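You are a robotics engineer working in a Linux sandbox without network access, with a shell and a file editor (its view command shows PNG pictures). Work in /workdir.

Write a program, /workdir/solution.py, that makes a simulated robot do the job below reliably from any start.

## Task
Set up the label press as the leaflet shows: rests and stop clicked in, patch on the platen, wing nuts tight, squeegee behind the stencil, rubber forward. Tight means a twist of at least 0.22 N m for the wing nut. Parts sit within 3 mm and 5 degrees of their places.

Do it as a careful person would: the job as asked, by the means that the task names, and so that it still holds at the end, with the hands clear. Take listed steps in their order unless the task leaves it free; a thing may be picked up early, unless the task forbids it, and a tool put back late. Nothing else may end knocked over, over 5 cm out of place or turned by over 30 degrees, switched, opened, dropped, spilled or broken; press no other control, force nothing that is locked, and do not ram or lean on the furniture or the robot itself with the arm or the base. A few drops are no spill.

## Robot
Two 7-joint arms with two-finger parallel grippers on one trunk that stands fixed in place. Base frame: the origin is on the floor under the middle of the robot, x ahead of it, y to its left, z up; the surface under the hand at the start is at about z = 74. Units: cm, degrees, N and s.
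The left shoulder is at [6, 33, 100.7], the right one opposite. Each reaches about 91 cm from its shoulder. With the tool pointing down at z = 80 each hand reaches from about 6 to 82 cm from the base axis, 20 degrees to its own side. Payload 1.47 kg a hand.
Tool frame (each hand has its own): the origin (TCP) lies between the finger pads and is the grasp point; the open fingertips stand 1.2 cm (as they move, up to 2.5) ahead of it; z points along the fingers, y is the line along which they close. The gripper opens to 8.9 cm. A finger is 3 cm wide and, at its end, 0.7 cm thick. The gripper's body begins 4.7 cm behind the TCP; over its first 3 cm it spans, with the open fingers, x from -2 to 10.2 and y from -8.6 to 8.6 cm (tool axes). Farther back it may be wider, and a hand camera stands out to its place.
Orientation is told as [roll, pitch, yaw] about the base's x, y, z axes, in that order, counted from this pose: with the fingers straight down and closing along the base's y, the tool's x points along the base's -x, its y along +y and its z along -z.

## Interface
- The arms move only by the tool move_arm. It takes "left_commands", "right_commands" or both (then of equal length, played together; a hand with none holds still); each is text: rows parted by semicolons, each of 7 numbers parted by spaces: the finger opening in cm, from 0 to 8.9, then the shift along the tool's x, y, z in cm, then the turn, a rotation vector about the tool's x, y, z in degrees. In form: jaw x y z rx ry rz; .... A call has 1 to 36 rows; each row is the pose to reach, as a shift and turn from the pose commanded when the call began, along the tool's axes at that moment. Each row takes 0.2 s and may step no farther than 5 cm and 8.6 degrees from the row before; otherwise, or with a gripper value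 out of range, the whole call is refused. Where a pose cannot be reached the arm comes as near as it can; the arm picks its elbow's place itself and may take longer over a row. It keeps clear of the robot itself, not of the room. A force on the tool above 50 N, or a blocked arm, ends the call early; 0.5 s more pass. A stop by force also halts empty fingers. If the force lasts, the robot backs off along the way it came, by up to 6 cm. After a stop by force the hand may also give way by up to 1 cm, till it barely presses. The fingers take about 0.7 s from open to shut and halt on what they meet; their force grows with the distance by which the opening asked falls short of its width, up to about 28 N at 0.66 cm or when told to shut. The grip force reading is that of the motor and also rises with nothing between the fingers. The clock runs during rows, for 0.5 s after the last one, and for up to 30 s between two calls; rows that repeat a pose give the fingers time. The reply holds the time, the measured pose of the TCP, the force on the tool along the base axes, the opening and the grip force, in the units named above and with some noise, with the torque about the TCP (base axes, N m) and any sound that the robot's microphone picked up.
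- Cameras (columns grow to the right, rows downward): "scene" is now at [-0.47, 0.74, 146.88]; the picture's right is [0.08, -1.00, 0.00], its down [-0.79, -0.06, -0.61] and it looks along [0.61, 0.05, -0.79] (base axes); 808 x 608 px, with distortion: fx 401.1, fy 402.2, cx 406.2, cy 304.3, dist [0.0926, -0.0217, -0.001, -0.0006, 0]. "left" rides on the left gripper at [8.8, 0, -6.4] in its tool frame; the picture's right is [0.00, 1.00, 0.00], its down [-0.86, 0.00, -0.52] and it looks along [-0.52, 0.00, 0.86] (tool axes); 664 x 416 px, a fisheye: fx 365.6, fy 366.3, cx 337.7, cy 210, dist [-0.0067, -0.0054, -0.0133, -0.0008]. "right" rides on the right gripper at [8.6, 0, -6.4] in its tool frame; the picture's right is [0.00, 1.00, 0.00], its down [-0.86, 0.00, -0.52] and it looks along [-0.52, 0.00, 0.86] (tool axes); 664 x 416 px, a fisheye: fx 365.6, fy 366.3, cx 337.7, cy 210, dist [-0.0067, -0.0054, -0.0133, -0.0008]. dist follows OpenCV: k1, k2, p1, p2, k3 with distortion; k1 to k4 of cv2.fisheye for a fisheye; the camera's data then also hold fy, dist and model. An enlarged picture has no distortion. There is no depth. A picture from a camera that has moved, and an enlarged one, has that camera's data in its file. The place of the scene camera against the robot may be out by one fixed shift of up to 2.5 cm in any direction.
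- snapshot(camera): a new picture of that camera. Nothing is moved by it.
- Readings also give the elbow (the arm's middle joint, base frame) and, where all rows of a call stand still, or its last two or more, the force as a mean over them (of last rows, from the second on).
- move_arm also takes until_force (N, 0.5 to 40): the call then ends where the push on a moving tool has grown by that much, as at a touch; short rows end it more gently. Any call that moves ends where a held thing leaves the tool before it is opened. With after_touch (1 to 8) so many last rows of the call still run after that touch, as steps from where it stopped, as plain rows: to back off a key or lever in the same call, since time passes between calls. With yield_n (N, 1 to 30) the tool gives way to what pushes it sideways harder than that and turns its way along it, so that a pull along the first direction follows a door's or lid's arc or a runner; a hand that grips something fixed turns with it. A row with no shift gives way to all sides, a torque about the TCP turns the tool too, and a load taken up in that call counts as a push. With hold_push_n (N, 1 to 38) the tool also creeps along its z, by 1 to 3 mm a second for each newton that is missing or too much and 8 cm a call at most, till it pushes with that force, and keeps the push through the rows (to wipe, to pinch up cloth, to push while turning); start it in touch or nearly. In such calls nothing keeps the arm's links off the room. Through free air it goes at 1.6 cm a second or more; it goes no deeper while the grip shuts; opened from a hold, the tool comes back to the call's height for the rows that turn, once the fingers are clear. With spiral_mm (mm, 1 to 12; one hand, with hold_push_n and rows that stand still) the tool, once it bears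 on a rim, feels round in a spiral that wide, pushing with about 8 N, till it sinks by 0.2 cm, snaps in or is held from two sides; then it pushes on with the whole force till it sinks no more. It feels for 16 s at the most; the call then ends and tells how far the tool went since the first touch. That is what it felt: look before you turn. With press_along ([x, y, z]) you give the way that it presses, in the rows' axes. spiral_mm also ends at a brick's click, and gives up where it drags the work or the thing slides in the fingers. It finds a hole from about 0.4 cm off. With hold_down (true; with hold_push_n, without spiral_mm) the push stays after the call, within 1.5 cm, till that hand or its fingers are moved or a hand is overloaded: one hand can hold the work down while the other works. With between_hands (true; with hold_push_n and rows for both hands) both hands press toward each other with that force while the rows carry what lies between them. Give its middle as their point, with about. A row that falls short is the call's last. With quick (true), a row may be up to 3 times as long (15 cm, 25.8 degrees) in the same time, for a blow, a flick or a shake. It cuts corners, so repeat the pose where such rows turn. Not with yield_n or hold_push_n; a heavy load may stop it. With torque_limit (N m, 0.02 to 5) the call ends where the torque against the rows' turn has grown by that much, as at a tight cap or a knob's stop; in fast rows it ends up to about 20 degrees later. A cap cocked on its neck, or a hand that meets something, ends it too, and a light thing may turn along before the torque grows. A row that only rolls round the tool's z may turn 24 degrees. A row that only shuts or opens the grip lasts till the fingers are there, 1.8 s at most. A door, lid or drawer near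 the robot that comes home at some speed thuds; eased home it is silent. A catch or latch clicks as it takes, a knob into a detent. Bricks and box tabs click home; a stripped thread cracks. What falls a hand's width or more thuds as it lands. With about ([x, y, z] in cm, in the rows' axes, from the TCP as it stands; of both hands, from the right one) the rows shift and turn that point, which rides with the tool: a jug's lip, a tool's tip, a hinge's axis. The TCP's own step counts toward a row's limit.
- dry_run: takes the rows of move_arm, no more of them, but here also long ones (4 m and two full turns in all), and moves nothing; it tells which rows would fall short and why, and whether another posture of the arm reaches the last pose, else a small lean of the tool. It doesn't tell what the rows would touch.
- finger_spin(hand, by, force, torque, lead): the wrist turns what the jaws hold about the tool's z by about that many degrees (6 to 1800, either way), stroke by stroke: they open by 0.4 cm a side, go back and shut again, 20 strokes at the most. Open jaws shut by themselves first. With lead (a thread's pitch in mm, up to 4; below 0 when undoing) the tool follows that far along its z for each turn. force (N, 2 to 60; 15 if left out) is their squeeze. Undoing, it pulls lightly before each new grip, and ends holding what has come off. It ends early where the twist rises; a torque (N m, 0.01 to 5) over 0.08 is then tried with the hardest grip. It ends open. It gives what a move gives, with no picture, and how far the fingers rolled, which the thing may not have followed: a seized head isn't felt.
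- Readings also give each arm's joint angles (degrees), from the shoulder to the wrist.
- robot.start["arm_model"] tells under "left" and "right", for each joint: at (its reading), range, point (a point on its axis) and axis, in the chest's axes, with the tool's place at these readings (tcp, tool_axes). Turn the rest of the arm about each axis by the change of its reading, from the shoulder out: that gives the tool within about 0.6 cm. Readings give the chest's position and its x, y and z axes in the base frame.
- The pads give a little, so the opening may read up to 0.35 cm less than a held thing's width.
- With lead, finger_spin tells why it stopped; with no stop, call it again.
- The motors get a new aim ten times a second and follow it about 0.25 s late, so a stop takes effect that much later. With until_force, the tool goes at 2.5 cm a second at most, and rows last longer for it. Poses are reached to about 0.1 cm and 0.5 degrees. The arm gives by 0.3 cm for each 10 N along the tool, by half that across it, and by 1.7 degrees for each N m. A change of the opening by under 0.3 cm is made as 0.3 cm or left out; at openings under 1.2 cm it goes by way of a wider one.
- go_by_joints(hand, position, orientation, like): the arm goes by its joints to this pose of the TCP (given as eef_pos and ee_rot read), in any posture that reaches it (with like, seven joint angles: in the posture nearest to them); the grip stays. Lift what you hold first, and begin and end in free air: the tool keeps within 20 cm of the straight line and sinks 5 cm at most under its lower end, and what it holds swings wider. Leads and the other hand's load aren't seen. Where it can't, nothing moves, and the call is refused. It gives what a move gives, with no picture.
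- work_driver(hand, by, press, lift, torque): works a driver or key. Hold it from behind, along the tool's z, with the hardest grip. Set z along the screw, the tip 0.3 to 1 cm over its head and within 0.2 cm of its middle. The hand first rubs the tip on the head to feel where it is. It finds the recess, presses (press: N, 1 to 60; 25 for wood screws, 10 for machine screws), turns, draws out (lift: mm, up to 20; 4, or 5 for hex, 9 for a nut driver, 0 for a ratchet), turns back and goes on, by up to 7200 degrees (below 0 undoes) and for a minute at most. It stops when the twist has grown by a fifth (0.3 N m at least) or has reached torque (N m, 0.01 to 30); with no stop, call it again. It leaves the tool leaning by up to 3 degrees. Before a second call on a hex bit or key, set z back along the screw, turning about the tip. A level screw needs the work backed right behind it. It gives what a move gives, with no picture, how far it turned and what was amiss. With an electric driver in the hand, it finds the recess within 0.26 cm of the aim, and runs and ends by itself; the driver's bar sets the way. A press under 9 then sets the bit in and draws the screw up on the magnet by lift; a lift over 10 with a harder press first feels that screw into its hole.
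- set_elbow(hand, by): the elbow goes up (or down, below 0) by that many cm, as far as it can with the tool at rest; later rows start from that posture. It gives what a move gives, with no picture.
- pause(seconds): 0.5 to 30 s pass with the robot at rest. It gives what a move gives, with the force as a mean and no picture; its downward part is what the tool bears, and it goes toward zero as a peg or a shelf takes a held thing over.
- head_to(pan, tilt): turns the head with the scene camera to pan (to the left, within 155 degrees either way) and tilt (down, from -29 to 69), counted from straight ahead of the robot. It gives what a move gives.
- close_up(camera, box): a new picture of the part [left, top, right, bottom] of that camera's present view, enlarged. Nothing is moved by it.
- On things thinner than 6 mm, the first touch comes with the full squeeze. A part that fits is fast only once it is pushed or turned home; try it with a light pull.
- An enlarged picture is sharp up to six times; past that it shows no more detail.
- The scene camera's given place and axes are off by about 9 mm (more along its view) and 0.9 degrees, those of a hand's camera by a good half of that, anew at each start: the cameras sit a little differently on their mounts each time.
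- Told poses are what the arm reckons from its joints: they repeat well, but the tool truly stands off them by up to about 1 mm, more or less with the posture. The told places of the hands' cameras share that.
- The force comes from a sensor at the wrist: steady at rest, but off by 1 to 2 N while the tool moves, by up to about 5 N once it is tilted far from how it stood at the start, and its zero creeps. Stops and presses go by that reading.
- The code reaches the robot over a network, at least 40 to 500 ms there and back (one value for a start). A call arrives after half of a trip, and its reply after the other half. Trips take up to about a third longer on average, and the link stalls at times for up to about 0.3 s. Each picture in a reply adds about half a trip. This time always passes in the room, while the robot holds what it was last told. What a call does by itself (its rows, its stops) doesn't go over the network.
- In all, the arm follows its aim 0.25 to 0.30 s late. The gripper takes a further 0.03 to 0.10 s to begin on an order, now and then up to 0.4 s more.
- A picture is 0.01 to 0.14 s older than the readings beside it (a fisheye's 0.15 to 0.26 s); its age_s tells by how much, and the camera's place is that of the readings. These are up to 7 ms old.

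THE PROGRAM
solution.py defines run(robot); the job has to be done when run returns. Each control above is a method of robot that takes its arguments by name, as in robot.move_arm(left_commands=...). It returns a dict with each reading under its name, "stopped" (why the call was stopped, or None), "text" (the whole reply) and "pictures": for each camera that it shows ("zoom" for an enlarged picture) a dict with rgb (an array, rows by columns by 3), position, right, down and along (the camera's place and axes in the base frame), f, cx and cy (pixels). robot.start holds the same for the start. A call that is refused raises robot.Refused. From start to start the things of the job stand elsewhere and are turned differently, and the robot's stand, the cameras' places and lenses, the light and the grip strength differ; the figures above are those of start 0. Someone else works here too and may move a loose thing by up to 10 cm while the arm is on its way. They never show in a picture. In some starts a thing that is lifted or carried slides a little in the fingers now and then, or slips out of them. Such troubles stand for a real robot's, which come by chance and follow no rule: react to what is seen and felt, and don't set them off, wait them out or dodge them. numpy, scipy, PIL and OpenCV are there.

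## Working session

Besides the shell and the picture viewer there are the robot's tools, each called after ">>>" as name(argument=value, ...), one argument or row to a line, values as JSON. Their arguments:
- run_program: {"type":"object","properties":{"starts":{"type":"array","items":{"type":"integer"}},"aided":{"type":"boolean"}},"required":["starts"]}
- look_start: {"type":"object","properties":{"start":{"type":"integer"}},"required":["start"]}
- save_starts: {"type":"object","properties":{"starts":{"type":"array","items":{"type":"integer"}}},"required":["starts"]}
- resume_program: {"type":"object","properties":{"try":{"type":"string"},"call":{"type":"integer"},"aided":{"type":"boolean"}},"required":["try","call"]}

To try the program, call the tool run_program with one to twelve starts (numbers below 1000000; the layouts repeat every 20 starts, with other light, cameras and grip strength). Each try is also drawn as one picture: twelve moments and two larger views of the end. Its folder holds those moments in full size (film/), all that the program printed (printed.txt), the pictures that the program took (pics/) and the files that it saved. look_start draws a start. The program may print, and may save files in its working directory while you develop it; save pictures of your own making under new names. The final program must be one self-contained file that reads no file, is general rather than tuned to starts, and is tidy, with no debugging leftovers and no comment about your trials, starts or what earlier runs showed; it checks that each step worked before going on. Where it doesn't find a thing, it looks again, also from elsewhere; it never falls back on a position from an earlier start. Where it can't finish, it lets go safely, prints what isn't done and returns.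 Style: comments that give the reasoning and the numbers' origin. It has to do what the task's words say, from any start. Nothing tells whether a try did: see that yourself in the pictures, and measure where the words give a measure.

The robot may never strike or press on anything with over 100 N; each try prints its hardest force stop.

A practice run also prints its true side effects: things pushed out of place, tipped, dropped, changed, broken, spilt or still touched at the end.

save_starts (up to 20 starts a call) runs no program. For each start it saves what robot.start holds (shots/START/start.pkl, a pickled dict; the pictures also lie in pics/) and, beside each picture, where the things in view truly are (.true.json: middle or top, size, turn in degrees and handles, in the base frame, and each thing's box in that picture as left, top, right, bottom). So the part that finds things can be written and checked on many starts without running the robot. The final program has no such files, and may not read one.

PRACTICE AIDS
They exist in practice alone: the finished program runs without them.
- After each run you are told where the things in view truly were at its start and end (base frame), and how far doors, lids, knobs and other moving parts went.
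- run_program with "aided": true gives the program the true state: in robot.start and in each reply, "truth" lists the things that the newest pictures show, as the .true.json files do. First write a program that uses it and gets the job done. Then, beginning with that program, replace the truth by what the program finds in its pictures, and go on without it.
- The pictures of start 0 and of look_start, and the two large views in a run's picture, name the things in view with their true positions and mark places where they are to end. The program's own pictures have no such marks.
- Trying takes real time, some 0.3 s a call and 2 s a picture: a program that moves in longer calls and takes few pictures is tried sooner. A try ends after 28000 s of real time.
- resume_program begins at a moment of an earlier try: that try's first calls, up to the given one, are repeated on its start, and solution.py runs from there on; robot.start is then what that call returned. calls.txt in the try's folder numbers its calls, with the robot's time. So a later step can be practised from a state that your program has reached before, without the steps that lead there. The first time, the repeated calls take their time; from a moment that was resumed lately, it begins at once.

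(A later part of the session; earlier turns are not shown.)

```bash
cd /workdir; cat src/a_geometry* src/b_shapes*
```

```text
import collections
import contextlib
import functools
import itertools

import cv2
import numpy as np
from numpy.linalg import inv, norm
from scipy.spatial import ConvexHull
from scipy.spatial.transform import Rotation

# ---------------------------------------------------------------------------------------------
# Poses (4 x 4 matrices; cm and degrees) and shapes made of convex solids
# ---------------------------------------------------------------------------------------------


def shift(x=0.0, y=0.0, z=0.0):
    pose = np.eye(4)
    pose[:3, 3] = x, y, z
    return pose


def turn(x=0.0, y=0.0, z=0.0):
    """The pose of a rotation vector."""
    pose = np.eye(4)
    pose[:3, :3] = cv2.Rodrigues(np.radians([x, y, z]))[0]
    return pose


def turn_of(pose):
    return Rotation.from_matrix(pose[:3, :3]).as_rotvec(degrees=True)


def carry(pose, points):
    return np.asarray(points, float) @ pose[:3, :3].T + pose[:3, 3]


def nudge(six):
    """The pose of a shift (first three numbers) and a rotation vector (last three)."""
    return shift(*six[:3]) @ turn(*six[3:6])


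def six_of(pose):
    return np.r_[pose[:3, 3], turn_of(pose)]


def wrap(angle, period=360):
    return (angle + period / 2) % period - period / 2


def unit(vectors):
    return vectors / (norm(vectors, axis=-1, keepdims=True) + 1e-12)


def box(xs, ys, zs):
    """The corners of a box; a single number stands for the span from minus it to plus it."""
    spans = [span if np.ndim(span) else (-span, span) for span in (xs, ys, zs)]
    return np.array(list(itertools.product(*spans)), float)


def circle(radius, z, x=0.0, y=0.0, count=28):
    angles = np.arange(count) * 2 * np.pi / count
    return np.c_[x + radius * np.cos(angles), y + radius * np.sin(angles), np.full(count, z)]


def rod(radius, low, high, x=0.0, y=0.0):
    return np.vstack([circle(radius, low, x, y), circle(radius, high, x, y)])


def slab(outline, ys):
    """An outline in x and z, given a thickness along y."""
    return np.array([(x, y, z) for x, z in outline for y in ys], float)


class Shape:
    """Convex solids, plus marks: closed outlines (holes, paint) on faces that look up.

    It keeps each solid's face planes, for sight lines and clearances, and points sampled
    along all edges with their direction and the normals of the two faces that meet there.
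    """

    def __init__(self, solids, marks=(), step=0.25):
        self.solids, self.planes, rows = list(solids), [], []
        for index, solid in enumerate(self.solids):
            hull = ConvexHull(solid)
            self.planes.append(np.unique(hull.equations.round(4), axis=0))
            for face, neighbours in enumerate(hull.neighbors):
                for other in neighbours[neighbours > face]:
                    one, two = hull.equations[[face, other], :3]
                    if one @ two < 0.9999:
                        ends = solid[np.intersect1d(hull.simplices[face], hull.simplices[other])]
                        rows += self._samples(*ends, one, two, one @ two < 0.8, index, step)
        for mark in marks:
            for ends in zip(mark, np.roll(mark, 1, axis=0)):
                rows += self._samples(*ends, (0, 0, 1), (0, 0, 1), True, -1, step)
        table = np.array(rows)
        self.points, self.along = table[:, 0:3], table[:, 3:6]
        self.normals = table[:, 6:9], table[:, 9:12]
        self.sharp, self.owner = table[:, 12] > 0, table[:, 13].astype(int)
        self.corners = np.vstack(self.solids)
        self.probes = np.vstack([self.corners, self.points])
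        self.middle = (self.corners.min(0) + self.corners.max(0)) / 2
        self.radius = norm(self.corners - self.middle, axis=1).max()

    @staticmethod
    def _samples(start, end, one, two, sharp, owner, step):
        count = max(1, round(norm(end - start) / step))
        return [(*start + (end - start) * (k + 0.5) / count, *unit(end - start), *one, *two,
                 sharp, owner) for k in range(count)]

    def hides(self, eye, points, swell):
        """Which sight lines from the eye to the points pass through a solid, grown by swell."""
        hidden = np.zeros(len(points), bool)
        for planes in self.planes:
            height = planes[:, :3] @ eye + planes[:, 3] - swell
            rate = (points - eye) @ planes[:, :3].T + 1e-9
            enter = np.where(rate < 0, -height / rate, 0).max(1)
            leave = np.where(rate > 0, -height / rate, 1).min(1)
            hidden |= np.maximum(enter, 0) < np.minimum(leave, 1)
        return hidden

    def distance(self, points, cap=3.0):
        """A lower bound on how far the nearest of the points lies outside the shape, up to cap."""
        points = points[norm(points - self.middle, axis=1) < self.radius + cap]
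        for solid, planes in zip(self.solids, self.planes if len(points) else []):
            near = points[((points > solid.min(0) - cap) & (points < solid.max(0) + cap)).all(1)]
            if len(near):
                cap = min(cap, (near @ planes[:, :3].T + planes[:, 3]).max(1).min())
        return cap


def room_between(shape, pose, other, other_pose, cap):
    """The distance between two shapes, up to cap, from each one's edges to the other's faces."""
    relative = inv(other_pose) @ pose
    if norm(carry(relative, shape.middle) - other.middle) > shape.radius + other.radius + cap:
        return cap
    cap = other.distance(carry(relative, shape.probes), cap)
    return shape.distance(carry(inv(relative), other.probes), cap)


def lowest(shape, pose):
    return carry(pose, shape.corners)[:, 2].min()


# ---------------------------------------------------------------------------------------------
# What things look like. All sizes were measured with the hand cameras, to about 0.3 mm.
# The press's frame lies on the table under the hinge, with x away from the robot.
# ---------------------------------------------------------------------------------------------

BOARD_TOP = 1.8
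HINGE_HEIGHT = 3.3
PLATE_TOP = 3.5
STUD_TOP = 8.5
STUDS = [(-4.0, -5.5), (-4.0, 5.5)]
PINS = [(-15.1, -6.2), (-15.1, 6.2)]
RED_SOCKETS = [(-20.8, 7.0), (-20.8, -7.0)]
YELLOW_SOCKET = (-9.6, -11.0)

PRESS = Shape(
    [box((-23.6, 2.4), 13, (0, BOARD_TOP)), box((-5.5, -2.5), 10, (BOARD_TOP, 3.0)),
     box(1.2, (8.8, 10), (BOARD_TOP, 4.3)), box(1.2, (-10, -8.8), (BOARD_TOP, 4.3))]
    + [rod(0.39, BOARD_TOP, 3.1, *pin) for pin in PINS],
    [circle(radius, BOARD_TOP, *socket) for socket in RED_SOCKETS + [YELLOW_SOCKET]
     for radius in (1.05, 0.44)], step=0.5)
PLATE = Shape([box((-5.6, 0), 8.5, (3.1, PLATE_TOP))]
              + [rod(0.38, PLATE_TOP, STUD_TOP, *stud) for stud in STUDS], step=0.3)


def hinged(angle):
    """The hinge plate's pose in the press's frame when it is raised by this angle."""
    return shift(z=HINGE_HEIGHT) @ turn(y=angle) @ shift(z=-HINGE_HEIGHT)


# The leaflet's frame lies under the middle of its lower edge; it leans back, along x.
LEAFLET = Shape([slab([(0, 0), (0.3, 0), (19.3, 26.3), (19.1, 26.5)], (-21, 21))], step=1.0)

# The loose parts stand on their z = 0 and have their long side along y, as on the press.
WING = np.array([(0.75, 1.2), (0.85, 0.28), (1.52, 0.42), (2.08, 1.22), (2.03, 2.05),
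                 (1.8, 2.3), (1.3, 2.3)])
SHAPES = {
    "rest": Shape([rod(0.9, 1.2, 3.7), rod(0.39, 0, 1.2)], step=0.12),
    "stop": Shape([np.vstack([rod(0.8, 1.2, 4.9), circle(0.55, 5.2)]), rod(0.39, 0, 1.2)],
                  step=0.15),
    "platen": Shape([box(2.8, 7.5, (0, 1.8)), box(2.8, (4.45, 4.93), (1.8, 2.15)),
                     box(2.8, (-4.93, -4.45), (1.8, 2.15))],
                    [circle(0.46, 1.8, 0, y) for y in (-6.2, 6.2)], step=0.3),
    "patch": Shape([box(2.6, 4.25, (0, 0.5))]),
    "spacer": Shape([rod(1.2, 0, 0.8)], [circle(0.45, 0.8)], step=0.1),
    "screen": Shape([box((-7.2, 6.2), 7.8, (0, 0.15)), box((6.2, 9.4), 10, (0, 1.8)),
                     box((-9.4, -7.2), 10, (0, 1.8)), box((-7.2, 6.2), (7.8, 10), (0, 1.8)),
                     box((-7.2, 6.2), (-10, -7.8), (0, 1.8))],
                    [circle(0.5, 1.8, 7.95, y) for y in (-5.5, 5.5)], step=0.5),
    "bar": Shape([box(1.2, 8, (0, 1.0))], [circle(0.48, 1.0, 0, y) for y in (-5.5, 5.5)], step=0.3),
    "nut": Shape([rod(0.9, 0, 1.2)]
                 + [carry(turn(z=angle), slab(WING, (-0.22, 0.22))) for angle in (90, -90)],
                 [circle(0.43, 1.2)], step=0.12),
    "squeegee": Shape([box((-2.1, -0.9), 4.9, (0.55, 1.1)), box((-0.9, 2.1), 5, (0, 1.6))]),
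    "holder": Shape([box(2, 7.5, (0, 2.0))], step=0.4),
    "patch rest": Shape([box(3.5, 3, (0, 0.4)), box(1.6, 2.6, (0.4, 1.6))], step=0.4),
}


def fingertip(gap):
    """How far the fingertips stand ahead of the TCP: they swing on links 5.5 cm long."""
    return np.sqrt(5.5 ** 2 - (gap / 2 - 0.9) ** 2) - 3.0


def finger_solids(gap):
    """The two pads (rubber on steel), each with the thicker rib on its back."""
    tip, inner = fingertip(gap), gap / 2

    def outline(half):
        corner = ((half, 4.2), (half, 0.3), (half - 0.1, 0.1), (half - 0.3, 0))
        return [(x * side, tip - z) for x, z in corner for side in (-1, 1)]

    return [solid for side in (-1, 1) for solid in (
        np.vstack([slab(outline(1.42), side * np.array([inner + 0.06])),
                   slab(outline(1.62), side * np.array([inner + 0.12, inner + 0.71]))]),
        box(0.9, (side * inner, side * (inner + 1.4)), (tip - 4.2, tip - 1.0)))]


def hand_solids(gap):
    """Fingers, their links, the gripper's body, the camera, and the wrist behind them."""
    tip, inner = fingertip(gap), gap / 2
    links = [np.vstack([box(1.5, (side * inner, side * (inner + 2.0)), (tip - 5.3, tip - 3.9)),
                        box(0.8, (side * 3, side * min(inner + 5.2, 8.8)), (-9, tip - 7.0))])
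             for side in (-1, 1)]
    body = np.vstack([box(2.3, 5, (-6, -4.7)), box(3.8, 4.6, (-16, -15))])
    camera = np.vstack([box((7.4, 11), 1.5, (-10.5, -6.4)), box((3, 4), 1, (-14, -12))])
    return finger_solids(gap) + links + [body, camera, box((-5.8, -3), 2, (-12.2, -8.4)),
                                         carry(shift(z=-27), rod(4.6, 0, 11))[::4]]
```

```bash
cd /workdir; cat src/c_vision* src/d_finding*
```

```text
# ---------------------------------------------------------------------------------------------
# Seeing: pictures, and fitting shapes to their edges
# ---------------------------------------------------------------------------------------------

@functools.lru_cache(maxsize=None)
def hand_shape(gap, whole=True):
    """The whole hand, or only what its own camera can see of it."""
    return Shape(hand_solids(gap)[:None if whole else 7], step=0.8)


def pad_outline(gap):
    """The pads, with only those edges that stand free against the room: their last 2.8 cm."""
    pads = Shape([pad - (0, 0, 0.1) for pad in finger_solids(gap)[::2]], step=0.15)
    pads.sharp[:] = False
    pads.normals[0][pads.points[:, 2] < fingertip(gap) - 2.8] = 0
    pads.normals[1][pads.points[:, 2] < fingertip(gap) - 2.8] = 0
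    return pads


class View:
    """An enlarged picture of a hand camera (a plain pinhole), with the hand's state."""

    def __init__(self, picture, arm):
        self.arm, self.hand, self.gap = arm, arm.pose.copy(), round(arm.gap, 1)
        self.rgb, self.focal = picture["rgb"], picture["f"]
        self.centre = np.array([picture["cx"], picture["cy"]])
        self.told = shift(*picture["position"])
        axes = np.c_[picture["right"], picture["down"], picture["along"]]
        self.told[:3, :3] = Rotation.from_matrix(axes).as_matrix()
        # In logarithms, shade changes only the first channel, the brightness; the other two
        # are red against green and green against blue.
        red, green, blue = cv2.split(np.log(cv2.GaussianBlur(np.float32(self.rgb), (0, 0), 1) + 6))
        self.tones = cv2.merge([(red + green + blue) / 3, red - green, green - blue])
        weighted = self.tones * np.float32([1, 2, 2])
        self.slopes = [cv2.Sobel(weighted, -1, *axis, scale=0.125) for axis in ((1, 0), (0, 1))]
        self.cover([])

    def cover(self, things):
        """Masks the pixels of the hand and of these things, for the search by colour."""
        self.maps, self.mask = {}, np.ones(self.rgb.shape[:2], np.float32)
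        for shape, pose in [(hand_shape(self.gap, False), self.hand), *things]:
            for solid in shape.solids:
                fill(self.mask, self.pixels(carry(pose, solid)), 0)
        self.mask = cv2.erode(self.mask, np.ones((5, 5)))

    @property
    def camera(self):
        return self.told @ self.arm.mount

    def project(self, local):
        """The pixels of points given in the camera's frame."""
        return self.centre + self.focal * local[..., :2] / np.maximum(local[..., 2:], 0.1)

    def pixels(self, points):
        return self.project(carry(inv(self.camera), points))

    def ground(self, pixels, height):
        """Where the sight lines of these pixels meet the level plane at this height."""
        camera, pixels = self.camera, np.atleast_2d(pixels)
        rays = np.c_[(pixels - self.centre) / self.focal, np.ones(len(pixels))] @ camera[:3, :3].T
        return camera[:3, 3] + rays * (height - camera[2, 3]) / np.minimum(rays[:, 2:], -1e-3)

    def holds(self, pixels, margin=4):
        return ((pixels > margin) & (pixels < np.array(self.rgb.shape[1::-1]) - margin)).all(-1)

    def clear(self, points, others, swell=0.1):
        """Which points lie in the picture, hidden neither by the hand nor by the other things."""
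        clear, eye = self.holds(self.pixels(points)), self.camera[:3, 3]
        for shape, pose in [(hand_shape(self.gap, False), self.hand), *others]:
            back = inv(pose)
            clear[clear] = ~shape.hides(carry(back, eye), carry(back, points[clear]), swell)
        return clear

    def edges(self, shape, pose, others):
        """The shape's edge samples that show: its outline, and its sharp edges that face us."""
        eye = carry(inv(pose), self.camera[:3, 3])
        sight = unit(eye - shape.points)
        one, two = [(sight * normal).sum(1) > 0 for normal in shape.normals]
        shows = (one != two) | (one & shape.sharp)
        shows[shows] = ~shape.hides(eye, shape.points[shows], -0.02)
        if others is not None:
            shows[shows] = self.clear(carry(pose, shape.points[shows]), others)
        return shows

    def contrast(self, pixels, normals):
        """How sharply the colour changes along the normals, less its change across them."""
        across, down = [sample(slope, pixels) for slope in self.slopes]
        x, y = normals[..., :1], normals[..., 1:]
        return np.maximum(norm(across * x + down * y, axis=-1)
                          - 0.7 * norm(down * x - across * y, axis=-1), 0)


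def sample(image, pixels):
    return cv2.remap(image, np.float32(pixels), None, cv2.INTER_LINEAR)


def fill(canvas, corners, value):
    cv2.fillConvexPoly(canvas, cv2.convexHull(np.int32(np.clip(corners, -4e3, 4e3) * 8)), value, 8, 3)


def edge_normals(view, shape, shows, local):
    """The pixels of the chosen edge samples, and the normals of the edges in the picture."""
    pixels = view.project(carry(local, shape.points[shows]))
    along = unit(view.project(carry(local, shape.points[shows] + 0.01 * shape.along[shows])) - pixels)
    return pixels, along[:, ::-1] * (1, -1)


def align(sights, spread, reach):
    """Finds the unknowns that lay shapes best on the edges in pictures.

    A sight is (view, shape, placing, others): placing(unknowns) gives the shape's pose in the
    camera's frame, others may hide it. The unknowns start at zero, within their spread. Every
    edge near a sample pulls at it, the nearer the more; the range of that pull shrinks from
    reach (cm) to 0.2 mm. Returns the unknowns and the share of samples that found an edge.
    """
    spread = np.asarray(spread, float)
    unknowns, share = np.zeros(len(spread)), 0.0
    for width in np.geomspace(reach, 0.02, 2 + int(np.log2(reach / 0.02))):
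        rows = [edge_rows(*sight, unknowns, spread, width) for sight in sights]
        rows = [row for row in rows if row]
        if not rows:
            break
        slopes, offsets, weights, widths = [np.concatenate(column) for column in zip(*rows)]
        step = np.zeros(len(spread))
        for _ in range(6):
            pull = weights * np.exp(-0.5 * ((offsets - (slopes @ step)[:, None]) / widths) ** 2)
            pull /= pull.sum(1, keepdims=True) + 0.1
            share = pull.sum(1).mean()
            pull /= widths ** 2
            step = np.linalg.solve(slopes.T * pull.sum(1) @ slopes + np.diag(spread ** -2.0),
                                   slopes.T @ (pull * offsets).sum(1) - unknowns / spread ** 2)
        unknowns += step
    return unknowns, share


def edge_rows(view, shape, placing, others, unknowns, spread, width):
    """For each sample: how the unknowns move it along its normal, and the edges found there."""
    local = placing(unknowns)
    shows = view.edges(shape, view.camera @ local, others)
    if shows.sum() < 5:
        return None
    points = shape.points[shows]
    pixels, normals = edge_normals(view, shape, shows, local)
    slopes = np.stack([((view.project(carry(placing(unknowns + 1e-3 * delta), points)) - pixels)
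                        * normals).sum(1) / 1e-3 for delta in np.eye(len(spread))], axis=1)
    widths = np.maximum(width * view.focal / carry(local, points)[:, 2:], 0.8)
    steps = np.linspace(-1, 1, 41) * np.maximum(3 * widths, 6)
    profile = view.contrast(pixels[:, None] + steps[..., None] * normals[:, None], normals[:, None])
    before, here, after = profile[:, :-2], profile[:, 1:-1], profile[:, 2:]
    peaks = (here > before) & (here >= after)
    vertex = 0.5 * (before - after) / np.minimum(before - 2 * here + after, -1e-6)
    offsets = steps[:, 1:-1] + peaks * vertex * (steps[:, 1:2] - steps[:, :1])
    # Wood grain stays under a contrast of about 0.03 a pixel; real edges lie well over it.
    return slopes, offsets, peaks * here ** 2 / (here ** 2 + 0.05 ** 2), widths


# ---------------------------------------------------------------------------------------------
# Finding things by their colours
# ---------------------------------------------------------------------------------------------

# Red against green and green against blue, counted from the table's own colour, which takes the
# colour cast of light and camera out. Two tints also have a range of brightness, counted likewise.
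TINTS = {
    "red": (0.75, 0.0), "orange": (0.40, 0.55), "yellow": (0.06, 0.80), "green": (-0.85, 0.22),
    "violet": (-0.07, -0.67), "grey": (-0.18, -0.18), "black": (-0.18, -0.18),
    "paper": (-0.14, -0.16), "pine": (0.05, 0.24), "brown": (0.18, 0.13), "board": (0.01, 0.13),
}
BRIGHTNESS = {"paper": (0.15, 9), "black": (-9, -0.05)}

UPRIGHT = np.eye(4)


class Kind:
    """A sort of thing: its shape, its solids' tints (the first is the one to look for), and the
    ways it can rest on a level surface, each with the turn after which it looks the same."""

    def __init__(self, shape, tints, restings):
        self.shape, self.tints, self.restings = shape, tints, restings


def on_its_side(radius, middle):
    return shift(z=radius) @ turn(y=90) @ shift(z=-middle)


IN_HOLDER = shift(z=0.8)
ON_PATCH_REST = shift(z=1.6)
KINDS = {
    "rest": Kind(SHAPES["rest"], ["red", "grey"], [(IN_HOLDER, 0), (on_its_side(0.9, 2.4), 360)]),
    "stop": Kind(SHAPES["stop"], ["yellow", "grey"], [(IN_HOLDER, 0), (on_its_side(0.8, 3.2), 360)]),
    "platen": Kind(SHAPES["platen"], ["grey", "green", "green"], [(UPRIGHT, 180)]),
    "patch": Kind(SHAPES["patch"], ["black"], [(ON_PATCH_REST, 180), (UPRIGHT, 180)]),
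    "spacer": Kind(SHAPES["spacer"], ["orange"], [(UPRIGHT, 0)]),
    "screen": Kind(SHAPES["screen"], ["violet"] + 4 * ["pine"], [(UPRIGHT, 360)]),
    "bar": Kind(SHAPES["bar"], ["grey"], [(UPRIGHT, 180)]),
    "nut": Kind(SHAPES["nut"], 3 * ["yellow"], [(UPRIGHT, 180), (on_its_side(0.9, 1.15), 360)]),
    "squeegee": Kind(SHAPES["squeegee"], ["green", "brown"], [(UPRIGHT, 360)]),
    "holder": Kind(SHAPES["holder"], ["pine"], [(UPRIGHT, 180)]),
}

# Of the press only the flat parts count here, so that its image keeps its form as it slides.
SOCKETS = Shape([rod(1.05, BOARD_TOP, 1.9, *socket) for socket in RED_SOCKETS + [YELLOW_SOCKET]])
FITTINGS = Shape(PRESS.solids[1:4], step=2)
PRESS_KIND = Kind(Shape(PRESS.solids[:2] + SOCKETS.solids, step=2),
                  ["board", "grey", "red", "red", "yellow"], [(UPRIGHT, 360)])


def likeness(view, tint):
    """For each pixel, from -1 to 1, whether it has this tint; 0 where the view is masked."""
    if tint not in view.maps:
        tones = view.tones - view.arm.table_tones
        colour, (least, most) = np.float32(TINTS[tint]), BRIGHTNESS.get(tint, (-9, 9))
        part = tones[..., 1:] @ colour / (colour @ colour)
        astray = np.abs(tones[..., 1:] @ (unit(colour)[::-1] * np.float32([1, -1])))
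        allowed = 0.05 + 0.2 * norm(colour) * np.clip(part, 0.7, 1.5)
        alike = np.float32(np.clip(np.minimum.reduce([
            5 * (part - 0.5), 5 * (2.1 - part), 4 * (1 - astray / allowed),
            10 * (tones[..., 0] - least), 10 * (most - tones[..., 0])]), -1, 1))
        if tint == "paper":  # without specks, and with the leaflet's drawings filled in
            alike = cv2.morphologyEx(alike, cv2.MORPH_OPEN, np.ones((5, 5)))
            alike = cv2.morphologyEx(alike, cv2.MORPH_CLOSE, np.ones((41, 41)))
        view.maps[tint] = view.mask * alike
    return view.maps[tint]


class Chart:
    """A square of the picture, redrawn on a level plane, in which to slide a thing's image."""

    def __init__(self, view, kind, pose, span):
        self.kind, self.eye = kind, view.camera[:3, 3]
        self.centre = carry(pose, kind.shape.solids[0].mean(0))
        self.cell = kind.shape.radius / 24
        self.half, self.span = 36, int(span / self.cell)
        steps = np.arange(-self.half - self.span, self.half + self.span + 1) * self.cell
        pixels = view.pixels(self.centre + np.stack(np.meshgrid(steps, steps, [0.0]), -1)[:, :, 0])
        self.maps = {tint: sample(likeness(view, tint), pixels) for tint in kind.tints}

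    def weights(self, pose):
        """An image of weights for each tint: half of them ask for the right tints inside the
        thing's image, half for the absence of its main tint around it."""
        labels = np.zeros((2 * self.half + 1,) * 2, np.uint8)
        solids = [carry(pose, solid) for solid in self.kind.shape.solids]
        names = list(self.maps)
        for index in np.argsort([solid[:, 2].max() for solid in solids]):
            rays = solids[index] - self.eye
            flat = self.eye + rays * (self.centre[2] - self.eye[2]) / np.minimum(rays[:, 2:], -1)
            fill(labels, (flat - self.centre)[:, :2] / self.cell + self.half,
                 names.index(self.kind.tints[index]) + 1)
        around = (cv2.dilate(labels, np.ones((7, 7))) > 0) & (labels == 0)
        inside = [labels == index + 1 for index in range(len(self.maps))]
        roots = np.sqrt([part.sum() + 1e-6 for part in inside])
        weights = [part / root / roots.sum() for part, root in zip(inside, roots)]
        weights[0] -= around / max(around.sum(), 1)
        return np.float32(weights) / 2

    def slide(self, pose):
        """The best agreement, from -1 to 1, and the shifted pose that has it."""
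        total = sum(cv2.matchTemplate(tinted, weights, cv2.TM_CCORR)
                    for tinted, weights in zip(self.maps.values(), self.weights(pose)))
        _, score, _, place = cv2.minMaxLoc(total)
        return score, shift(*(np.array(place) - self.span) * self.cell) @ pose


def shown(view, shape, pose, others):
    """The share of a thing that a picture holds; 0 if it is far off or much of it is hidden."""
    points = carry(pose, shape.points[::len(shape.points) // 40])
    share = view.clear(points, []).mean() if norm(view.camera[:3, 3] - pose[:3, 3]) < 65 else 0
    return share if share > 0.4 and view.clear(points, others, -0.1).mean() > 0.6 * share else 0


def agreement(views, kind, pose, others):
    """How well a thing at this pose explains the colours, over all pictures that show it."""
    shares = [shown(view, kind.shape, pose, others) for view in views]
    return sum(Chart(view, kind, pose, kind.shape.radius / 12).slide(pose)[0]
               for view, share in zip(views, shares) if share) / max(sum(shares), 0.8)


def guesses(view, kind, pixel, level, span):
    """Poses in which a thing on this level would best match the colours near a pixel. Colour
    alone may not tell its front from its back, so the best of each facing is given."""
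    for resting, period in kind.restings:
        middle = carry(resting, kind.shape.solids[0].mean(0))
        place = shift(*view.ground(pixel, level + middle[2])[0, :2], level)
        centred = shift(*-middle[:2]) @ resting
        chart = Chart(view, kind, place @ centred, span)
        fits = sorted((chart.slide(place @ turn(z=yaw) @ centred)
                       for yaw in range(0, period or 1, 15 if kind.shape.radius < 4 else 6)),
                      key=lambda fit: -fit[0])
        turned = [fit for fit in fits if (fit[1][:3, :3] * fits[0][1][:3, :3]).sum() < 0]
        yield from (pose for score, pose in fits[:1] + turned[:1]
                    if score > max(0.3, fits[0][0] - 0.15))


def blobs(view, kind, level):
    """The middles of the patches of the kind's main tint that are of a plausible size."""
    tinted = cv2.morphologyEx(np.uint8(likeness(view, kind.tints[0]) > 0), cv2.MORPH_OPEN,
                              np.ones((3, 3)))
    _, _, stats, middles = cv2.connectedComponentsWithStats(tinted)
    size = np.sort(np.ptp(kind.shape.solids[0], axis=0))
    depths = carry(inv(view.camera), view.ground(middles, level + 1))[:, 2]
    areas = stats[:, cv2.CC_STAT_AREA] * (depths / view.focal) ** 2 / (size[1] * size[2])
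    return middles[1:][((areas > 0.2) & (areas < 8) & (depths < 60))[1:]]


def settle(views, shape, pose, others, reach, free=(1, 1, 0, 0, 0, 5)):
    """Fits a pose to the edges, about the shape's middle and within the spread that free gives
    (shifts, then turns): (pose, share of its edges found)."""
    middle, free = shift(*carry(pose, shape.middle)), np.array(free, float)

    def moved(step):
        six = np.zeros(6)
        six[free > 0] = step
        return middle @ nudge(six) @ inv(middle) @ pose

    step, share = align([(view, shape, lambda step, back=inv(view.camera): back @ moved(step), others)
                         for view in views], free[free > 0], reach)
    return moved(step), share


def rank(views, kind, poses, others, count=6):
    """Of guessed poses, the best few fitted to the edges: [(score up to 1, pose)], best first."""
    distinct, results = [], []
    for score, pose in sorted(((agreement(views, kind, pose, others), pose) for pose in poses),
                              key=lambda fit: -fit[0]):
        corners = carry(pose, kind.shape.corners)
        if score > 0.35 and all(np.abs(corners - other).max() > 0.4 + kind.shape.radius / 8
                                for other in distinct):
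            distinct.append(corners)
            pose, share = settle(views, kind.shape, pose, others, 0.06 + kind.shape.radius / 30)
            results.append((0.7 * agreement(views, kind, pose, others) + 0.3 * share, pose))
            if len(results) == count:
                break
    return sorted(results, key=lambda result: -result[0])


def find_leaflet(views, press):
    """The leaflet's pose behind the press: the place where there is paper just inside its lower
    and side edges, and none just outside."""
    def on_sheet(across, up):
        return 0.585 * up, across, 0.811 * up

    pairs = np.array([(on_sheet(y, 1.5), (-1.5, y, 0)) for y in range(-18, 19, 4)]
                     + [(on_sheet(19.5 * side, up), on_sheet(22.5 * side, up))
                        for side in (-1, 1) for up in range(2, 20, 3)])
    poses = np.array([press @ shift(x, y) @ turn(z=yaw) for x, y, yaw in itertools.product(
        np.arange(0, 26, 1.5), np.arange(-27, 28, 1.5), range(-36, 37, 4))])
    points = np.einsum("nij,kj->nki", poses[:, :3, :3], pairs.reshape(-1, 3)) + poses[:, None, :3, 3]
    scores = 0
    for view in views:
        paper = sample(likeness(view, "paper"), view.pixels(points))
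        inside, outside = paper[:, 0::2], paper[:, 1::2]
        scores = scores + ((inside - outside) * np.abs(inside * outside)).sum(1)
    return settle(views, LEAFLET, poses[np.argmax(scores)], [], 0.8)[0]
```

```bash
cd /workdir; cat src/e_arm* src/f_bench* src/g_survey*
```

```text
# ---------------------------------------------------------------------------------------------
# An arm
# ---------------------------------------------------------------------------------------------

OPEN = 8.9
DOWN = turn(y=180)  # the tool with its fingers straight down and its camera toward the robot
EYE, GAZE = np.array([8.6, 0, -6.4]), np.array([-0.518, 0, 0.855])  # the camera, in tool axes


class Trouble(Exception):
    """A step went otherwise than planned; the text says what was seen or felt."""


def rows_needed(start, goal, stride=4.0):
    """The way's length in rows, kept well within a row's limits of 5 cm and 8.6 degrees."""
    step = inv(start) @ goal
    return max(norm(step[:3, 3]) / stride, norm(turn_of(step)) / 6.5)


def between(start, goal, stride=4.0):
    """Poses along the straight way to the goal."""
    way, spin = goal[:3, 3] - start[:3, 3], turn_of(inv(start) @ goal)
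    parts = np.linspace(0, 1, int(rows_needed(start, goal, stride)) + 2)[1:]
    return [shift(*way * part) @ start @ turn(*spin * part) for part in parts]


class Arm:
    def __init__(self, robot, side):
        self.robot, self.side, self.sign = robot, side, 1 if side == "right" else -1
        self.model = {key: np.array(value) for key, value in robot.start["arm_model"][side].items()}
        self.chest = shift(*robot.start["chest position"])
        self.shoulder = carry(self.chest, self.model["point"][0])
        self.limits = (self.model["range"] + (4, -4)).T
        self.mount = np.eye(4)  # how the camera truly sits against its told pose
        self.press = self.table_tones = None  # the press's pose and the table's colour, to this arm
        self.jaw = OPEN  # the opening asked
        self.load = self.grip = self.width = None  # what it holds, its pose in the tool, the gap
        self.seen = None  # the load's pose in the tool as the camera made it out
        self.sounds = ""  # what the microphone has picked up during this arm's calls
        self.read(robot.start)
        self.aim = self.pose  # the pose last commanded

    def read(self, reply):
        self.reply = reply
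        self.pose = shift(*reply[self.side + "_eef_pos"])
        self.pose[:3, :3] = Rotation.from_euler("xyz", reply[self.side + "_ee_rot"], True).as_matrix()
        self.pose = self.pose @ DOWN
        self.joints = np.array(reply[self.side + "_joint angles"])
        self.gap = reply[self.side + "_finger_gap"]
        self.force = np.array(reply[self.side + "_contact_force"])
        self.torque = np.array(reply[self.side + "_wrist_torque"])

    def call(self, control, **arguments):
        """Runs a control of the robot; returns why it stopped early, or None."""
        self.read(getattr(self.robot, control)(**arguments))
        self.sounds += str(self.reply.get("heard", ""))
        if control != "pause":
            self.aim = self.pose
        return self.reply["stopped"]

    def rows(self, steps, **options):
        """Runs rows, each a shift and a rotation vector in the tool's axes.

        Rows count from the pose last commanded, so that is kept track of: the joints stick, and
        counting from the measured pose would double their lag of 0.5 mm. Where the two poses lie
        far apart, the robot has changed its aim or fallen short, and the measured one is taken.
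        """
        aim = self.aim @ nudge(steps[-1])
        text = "; ".join(" ".join(f"{value:.4f}" for value in (self.jaw, *step)) for step in steps)
        stopped = self.call("move_arm", **{self.side + "_commands": text}, **options)
        if not stopped and "hold_push_n" not in options and rows_needed(aim, self.pose, 0.25) < 1:
            self.aim = aim
        return stopped

    def play(self, poses, **options):
        """Moves through poses; twenty rows keep a call's turn well under 180 degrees."""
        for first in range(0, len(poses), 20):
            steps = [six_of(inv(self.aim) @ pose) for pose in poses[first:first + 20]]
            stopped = self.rows(steps, **options)
            if stopped:
                return stopped
        return None

    def move(self, goal, stride=4.0, **options):
        return self.play(between(self.aim, goal, stride), **options)

    def home_in(self, goal):
        """Goes to a near pose, and makes up for the joints' lag, by halves so as not to swing."""
        self.move(goal, 1.0)
        for _ in range(3):
            if rows_needed(self.pose, goal, 0.08) < 1:
                break
            self.aim = self.aim @ nudge(six_of(inv(self.aim) @ self.pose) / 2)
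            self.play([goal])

    def set_jaw(self, opening):
        self.jaw = min(opening, OPEN)
        return self.rows([np.zeros(6)] * 2)

    def look(self, half=220):
        """A picture of the middle of the camera's field, 2 * half of its pixels wide."""
        self.call("pause", seconds=0.5)  # a picture is up to 0.26 s older than its readings
        column, row = 338, 210
        box_ = [column - half, max(row - half, 0), column + half, min(row + half, 416)]
        return View(self.robot.close_up(camera=self.side, box=box_)["pictures"]["zoom"], self)

    def chain(self, joints):
        """The tool's pose at these joint angles, and each joint's point and axis."""
        pose, points, axes = self.chest, [], []
        for axis, point, angle in zip(self.model["axis"], self.model["point"], joints - self.model["at"]):
            points.append(carry(pose, point))
            axes.append(pose[:3, :3] @ axis)
            hinge = turn(*axis * angle)
            hinge[:3, 3] = point - hinge[:3, :3] @ point
            pose = pose @ hinge
        tool = shift(*self.model["tcp"])
        tool[:3, :3] = self.model["tool_axes"].T
        return pose @ tool, np.array(points), np.array(axes)

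    def azimuth(self, point):
        return np.degrees(np.arctan2(point[1] - self.shoulder[1], point[0] - self.shoulder[0]))

    def posture(self, goal, seed=None):
        """Joint angles that reach the pose, or None. Damped least squares, by default from the
        plain posture with the elbow up in the upright plane through the wrist."""
        if seed is None:
            azimuth, upright = self.azimuth(carry(goal, (0, 0, -20))), goal @ DOWN
            yaw = np.degrees(np.arctan2(upright[1, 0] - upright[0, 1], upright[0, 0] + upright[1, 1]))
            seed = (self.sign * azimuth, 5, 0, 105, 0, 75, wrap(self.sign * (azimuth - yaw) - 180))
        joints = np.array(seed, float)
        for _ in range(40):
            joints = np.clip(joints, *self.limits)
            pose, points, axes = self.chain(joints)
            miss = np.r_[goal[:3, 3] - pose[:3, 3], 20 * np.radians(turn_of(goal @ inv(pose)))]
            if norm(miss) < 0.02:
                return joints
            slopes = np.vstack([np.cross(axes, pose[:3, 3] - points).T, 20 * axes.T])
            for _ in range(2):  # the second time without the joints that are at their limits
                step = np.degrees(slopes.T @ np.linalg.solve(slopes @ slopes.T + np.eye(6), miss))
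                slopes[:, np.where(step < 0, joints <= self.limits[0], joints >= self.limits[1])] = 0
            joints = joints + step * 20 / max(20, *np.abs(step))
        return None

    def sweep(self, start, goal):
        """The tool's poses as all joints turn evenly from one pose to the other, or None. Unlike
        the straight way, it never winds the wrist past its limit."""
        first, last = self.posture(start, self.joints), self.posture(goal)
        if first is None or last is None:
            return None
        poses = [self.chain(joints)[0] for joints in np.linspace(first, last, 9)]
        count = int(8 * max(map(rows_needed, poses, poses[1:]))) + 2
        return [self.chain(joints)[0] for joints in np.linspace(first, last, count)]

    def resume_posture(self):
        """Rows let the elbow drift, which costs reach and wrist range; this brings it back."""
        joints = self.posture(self.pose)
        if joints is not None and np.abs(joints - self.joints).max() > 12:
            angles = Rotation.from_matrix((self.pose @ DOWN)[:3, :3]).as_euler("xyz", True)
            with contextlib.suppress(self.robot.Refused):
                self.call("go_by_joints", hand=self.side, position=self.pose[:3, 3].tolist(),
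                          orientation=angles.tolist(), like=joints.tolist())

    def upright(self, point, twist):
        """The tool pointing down at a point, with the camera turned by twist from the shoulder's
        side; the wrist allows twists from about 15 to 345."""
        return shift(*point) @ turn(z=self.azimuth(point) - self.sign * twist) @ DOWN

    def aimed(self, point, distance, twist, pitch):
        """The tool's pose from which the camera looks at a point; pitch steepens its gaze."""
        return self.upright(point, twist) @ turn(y=pitch) @ shift(*-(EYE + distance * GAZE))


# ---------------------------------------------------------------------------------------------
# The bench: what stands where, and how the hands get round it
# ---------------------------------------------------------------------------------------------

class Thing:
    def __init__(self, name, pose):
        self.name, self.shape, self.pose = name, SHAPES[name], pose
        self.placed = False

    @property
    def middle(self):
        return carry(self.pose, self.shape.middle)


class Bench:
    def __init__(self, robot):
        self.arms = [Arm(robot, "right"), Arm(robot, "left")]
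        self.level = 74.0  # the table's height as the task gives it, until it is measured
        self.press = self.leaflet = None
        self.plate_angle = 70.0  # as the leaflet's first picture has it, until it is measured
        self.things = []

    def obstacles(self, but=None):
        """(shape, pose) of all that is known to stand on the table."""
        held = [arm.load for arm in self.arms]
        found = [(thing.shape, thing.pose) for thing in self.things if thing not in [but, *held]]
        if self.press is not None:
            found += [(PRESS, self.press), (PLATE, self.press @ hinged(self.plate_angle))]
        return found + ([] if self.leaflet is None else [(LEAFLET, self.leaflet)])

    def room(self, shape, pose, but=None, cap=3.0):
        """How much room a shape at this pose has, up to cap."""
        cap = min(cap, lowest(shape, pose) - self.level)
        for other in self.obstacles(but):
            cap = room_between(shape, pose, *other, cap)
        return cap

    @staticmethod
    def bodies(arm, pose):
        """The shapes that go with the tool at this pose: the hand and what it holds."""
        hand = [(hand_shape(round(arm.gap, 1)), pose)]
        return hand + ([(arm.load.shape, pose @ arm.grip)] if arm.load else [])

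    def tool_room(self, arm, pose):
        return min(self.room(*body) for body in self.bodies(arm, pose))

    def route(self, arm, goal):
        """Two runs of poses that lead to the goal: up and across with 2 cm of room, and down.

        The lowest way is taken, so that what slips out falls least; 4.5 cm clears any loose part
        that someone has moved. Failing that, the hand also draws back toward the shoulder, which
        lets it rise higher and keeps it off the leaflet.
        """
        def aloft(pose, height, retreat):
            rise = self.level + height - min(lowest(*body) for body in self.bodies(arm, pose))
            back = retreat * unit((arm.shoulder - pose[:3, 3])[:2])
            return shift(*back, max(rise, 0)) @ pose

        def is_clear(poses, needed):
            return all(self.tool_room(arm, pose) >= needed for pose in poses)

        leaving, arriving = [min(self.tool_room(arm, pose), 2.0) - 0.3 for pose in (arm.pose, goal)]
        for retreats in ((0, 0), (0, 8), (8, 0), (8, 8), (18, 18)):
            for height in (4.5, 8, 12, 17):
                start, end = aloft(arm.pose, height, retreats[0]), aloft(goal, height, retreats[1])
                across = is_clear([start, end], 2.0) and arm.sweep(start, end)
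                if (across and is_clear(across, 2.0)
                        and is_clear(between(arm.pose, start, 1.5), leaving)
                        and is_clear(between(end, goal, 1.5), arriving)):
                    return between(arm.pose, start) + across[1:]
        raise Trouble(f"the {arm.side} hand has no clear way to {goal[:3, 3].round()}")

    def travel(self, arm, goal):
        """Brings a hand to the goal, after getting the other one out of the way."""
        for other in self.arms:
            if other is not arm:
                self.park(other)
        self.go(arm, goal)

    def go(self, arm, goal):
        stopped = arm.play(self.route(arm, goal))
        if not stopped:
            arm.resume_posture()
            stopped = arm.move(goal)
        if stopped or rows_needed(arm.pose, goal, 1.0) > 1:
            raise Trouble(f"the {arm.side} hand did not get to {goal[:3, 3].round()}: {stopped}")

    def park(self, arm):
        """Beside its shoulder, 26 cm over the table, a hand is clear of the work and the other."""
        place = arm.upright((28, -42 * arm.sign, self.level + 26), 25)
        if rows_needed(arm.pose, place) > 1:
            self.go(arm, place)

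    def lookouts(self, arm, point, distance, twists):
        """Poses that the arm reaches, with room, and from which its camera sees the point."""
        for twist in twists:
            for pitch in (8, -8, -22):
                pose = arm.aimed(point, distance, twist, pitch)
                screens = [(shape, inv(place)) for shape, place in self.obstacles()
                           if shape in (LEAFLET, PLATE)]
                if (not any(shape.hides(carry(back, carry(pose, EYE)), carry(back, [point]), 0.5)[0]
                            for shape, back in screens)
                        and self.room(hand_shape(OPEN), pose) >= 3 and arm.posture(pose) is not None):
                    yield pose
                    break

    def look_from(self, arm, pose, half=220):
        if arm.jaw < OPEN:
            arm.set_jaw(OPEN)
        self.travel(arm, pose)
        return arm.look(half)

    def inspect(self, point, distance, count=2, arm=None):
        """Pictures of a point from different sides, taken by the nearer arm unless one is given."""
        arm = arm or min(self.arms, key=lambda arm: norm(arm.shoulder - point))
        poses = self.lookouts(arm, point, distance, (25, 115, 205, 295, 70, 335))
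        return [self.look_from(arm, pose) for pose in itertools.islice(poses, count)]


# ---------------------------------------------------------------------------------------------
# Taking stock of the table
# ---------------------------------------------------------------------------------------------

STOCK = {"rest": 2, "stop": 1, "platen": 1, "patch": 1, "spacer": 2, "screen": 1, "bar": 1,
         "nut": 2, "squeegee": 1}

# Places (x, outward y, twist) 32 cm over the table, above the leaflet's top. From the first three
# each hand sees its half of what the arms can reach; the others are for looking again.
OVERVIEW = [(40, 6, 50), (40, 32, 15), (58, 28, 15)]
SECOND_LOOK = [(58, 8, 70), (45, 42, 300), (55, 25, 120), (42, 15, 190)]

# True matches score from 0.6 up in the overview and from 0.7 up at close range.
LIKELY, SURE = 0.55, 0.65


def overview(bench, places):
    views = []
    for arm in bench.arms:
        for x, y, twist in places:
            pose = arm.upright((x, -y * arm.sign, bench.level + 32), twist)
            if arm.posture(pose) is not None:
                views.append(bench.look_from(arm, pose, 272))
    return views


def table_tones(views, level):
    """The table's colour: the median over the strip of it that lies before the robot."""
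    grid = np.array(list(itertools.product(range(30, 60), range(-45, 45), [level])))
    return np.median(np.vstack([sample(view.tones, view.pixels(grid[view.clear(grid, [])])[None])[0]
                                for view in views]), axis=0)


def find_press(views, level):
    """The press's rough pose, sought within 25 cm of the middle of both arms' reach, or None."""
    middle = np.array([48, 0, level + BOARD_TOP])
    poses = [pose for view in views if view.holds(view.pixels(middle))
             for pose in guesses(view, PRESS_KIND, view.pixels(middle), level, 25)]
    ranked = rank(views, PRESS_KIND, poses, [], 3)
    return ranked[0][1] if ranked and ranked[0][0] > 0.4 else None


def calibrate(bench, arm, views):
    """Finds how the camera sits on the hand, and where the press is, to about half a millimetre.

    Seen from four sides, the press must come out in one place, and the pads must lie where the
    tool's frame has them; the spreads are the errors that the task gives for the cameras.
    """
    pads, press = pad_outline(round(arm.gap, 1)), bench.press
    for reach in (0.6, 0.1):
        def press_at(unknowns):
            return press @ nudge([*unknowns[6:9], 0, 0, unknowns[9]])

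        def sight(view, shape, pose_at, others):
            return view, shape, lambda u: inv(view.camera @ nudge(u[:6])) @ pose_at(u), others

        plate = [(PLATE, press @ hinged(bench.plate_angle))]
        unknowns, share = align([sight(view, PRESS, press_at, plate) for view in views]
                                + [sight(view, pads, lambda _, hand=view.hand: hand, None)
                                   for view in views], [0.6] * 3 + [0.7] * 3 + [1, 1, 1, 2], reach)
        arm.mount, press = arm.mount @ nudge(unknowns[:6]), press_at(unknowns)
    if share < 0.35:
        raise Trouble(f"the press's edges don't fit the {arm.side} hand's pictures")
    arm.press = bench.press = press


def measure_plate(bench, views):
    """The hinge plate's angle: of fits from several first guesses, the one with most edges."""
    def fit(guess):
        (change,), share = align(
            [(view, PLATE, lambda u, back=inv(view.camera) @ view.arm.press: back @ hinged(guess + u[0]),
              [(PRESS, view.arm.press)]) for view in views], [10], 0.3)
        return share, guess + change

    bench.plate_angle = max(fit(guess) for guess in range(0, 100, 12))[1]


def take_stock(bench):
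    """Finds the press, the leaflet and every part, and calibrates both hand cameras."""
    views = overview(bench, OVERVIEW)
    for arm in bench.arms:
        arm.table_tones = table_tones([view for view in views if view.arm is arm], bench.level)
    bench.press = find_press(views, bench.level)
    if bench.press is None:
        views += overview(bench, SECOND_LOOK)
        bench.press = find_press(views, bench.level)
    if bench.press is None:
        raise Trouble("the press is not to be seen")
    bench.leaflet = find_leaflet(views, bench.press)

    close = []
    for arm in bench.arms[::-1]:
        close += bench.inspect(carry(bench.press, (-14, 0, BOARD_TOP)), 27, 4, arm)
        calibrate(bench, arm, [view for view in views + close if view.arm is arm])
    bench.level = np.mean([arm.press[2, 3] for arm in bench.arms])
    bench.leaflet = find_leaflet(views, bench.press)
    measure_plate(bench, close)
    enter_finds(bench, views, [*STOCK, "holder"])
    for name in STOCK:
        complete(bench, name)


def missing(bench, name):
    return STOCK.get(name, 1) - sum(thing.name == name for thing in bench.things)


def support(bench, points):
    """The height of the highest surface of the table, the press or its parts under each point."""
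    tops = np.full(len(points), bench.level)
    for shape, pose in [(PRESS, bench.press)] + [(thing.shape, thing.pose)
                                                 for thing in bench.things if thing.placed]:
        local = carry(inv(pose), points)
        for solid in shape.solids:
            over = ((solid.min(0) < local) & (local < solid.max(0)))[:, :2].all(1)
            tops[over] = np.maximum(tops[over], pose[2, 3] + solid[:, 2].max())
    return tops


def levels_under(bench, view, pixel):
    """The levels on which a thing seen at this pixel could rest: the table, and the surfaces of
    the press that its sight line meets."""
    heights = bench.level + np.arange(0, 9, 0.25)
    tops = support(bench, view.ground(np.tile(pixel, (len(heights), 1)), heights[:, None] + 0.5))
    return {bench.level, *tops[np.abs(tops - heights) <= 0.13]}


def is_vacant(bench, shape, pose):
    """Whether a find lies within the arms' range, and not where another thing is known to be."""
    def core(shape, pose):  # a point inside it, off its middle, where there may be a hole
        return carry(pose, [0.7 * shape.solids[0].mean(0) + 0.3 * shape.solids[0][0]])

    x, y, _ = core(shape, pose)[0]
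    return 15 < x < 95 and abs(y) < 75 and all(
        other.distance(core(shape, inv(place) @ pose), 0.1) > 0
        and shape.distance(core(other, inv(pose) @ place), 0.1) > 0
        for other, place in bench.obstacles())


def finds(bench, views, name):
    """[(score, pose)] of things of this name that the views show and that aren't known yet."""
    kind = KINDS[name]
    lookalikes = [(LEAFLET, bench.leaflet)] + [
        (thing.shape, thing.pose) for thing in bench.things
        if thing.placed and KINDS[thing.name].tints[0] == kind.tints[0]]
    if kind.tints[0] in ("grey", "black"):
        lookalikes += [(FITTINGS, bench.press), (PLATE, bench.press @ hinged(bench.plate_angle))]
    else:
        lookalikes += [(SOCKETS, bench.press)]
    poses = []
    for view in views:
        view.cover(lookalikes)
        poses += [pose for pixel in blobs(view, kind, bench.level)
                  for level in levels_under(bench, view, pixel)
                  for pose in guesses(view, kind, pixel, level, 1 + kind.shape.radius / 2)
                  if is_vacant(bench, kind.shape, pose)
                  and abs(support(bench, carry(pose, [kind.shape.middle]))[0] - level) < 0.2]
    return rank(views, kind, poses, bench.obstacles(), 4 + 2 * STOCK.get(name, 1))


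def enter_finds(bench, views, names, least=LIKELY):
    """Enters the missing things of these names, surest first: one spot holds only one thing."""
    found = [(score, name, pose) for name in names for score, pose in finds(bench, views, name)]
    for score, name, pose in sorted(found, key=lambda find: -find[0]):
        if score > least and missing(bench, name) and is_vacant(bench, SHAPES[name], pose):
            bench.things.append(Thing(name, pose))
            if name == "patch" and abs(pose[2, 3] - bench.level - ON_PATCH_REST[2, 3]) < 0.1:
                bench.things = [thing for thing in bench.things if thing.name != "patch rest"]
                bench.things.append(Thing("patch rest", pose @ inv(ON_PATCH_REST)))


def complete(bench, name):
    """Looks for what is missing of this name: over the whole table, and then from elsewhere."""
    views = []
    for places in (OVERVIEW, SECOND_LOOK):
        if missing(bench, name):
            views += overview(bench, places)
            enter_finds(bench, views, [name])
    if missing(bench, name):
        raise Trouble(f"a {name} is not to be seen")
```

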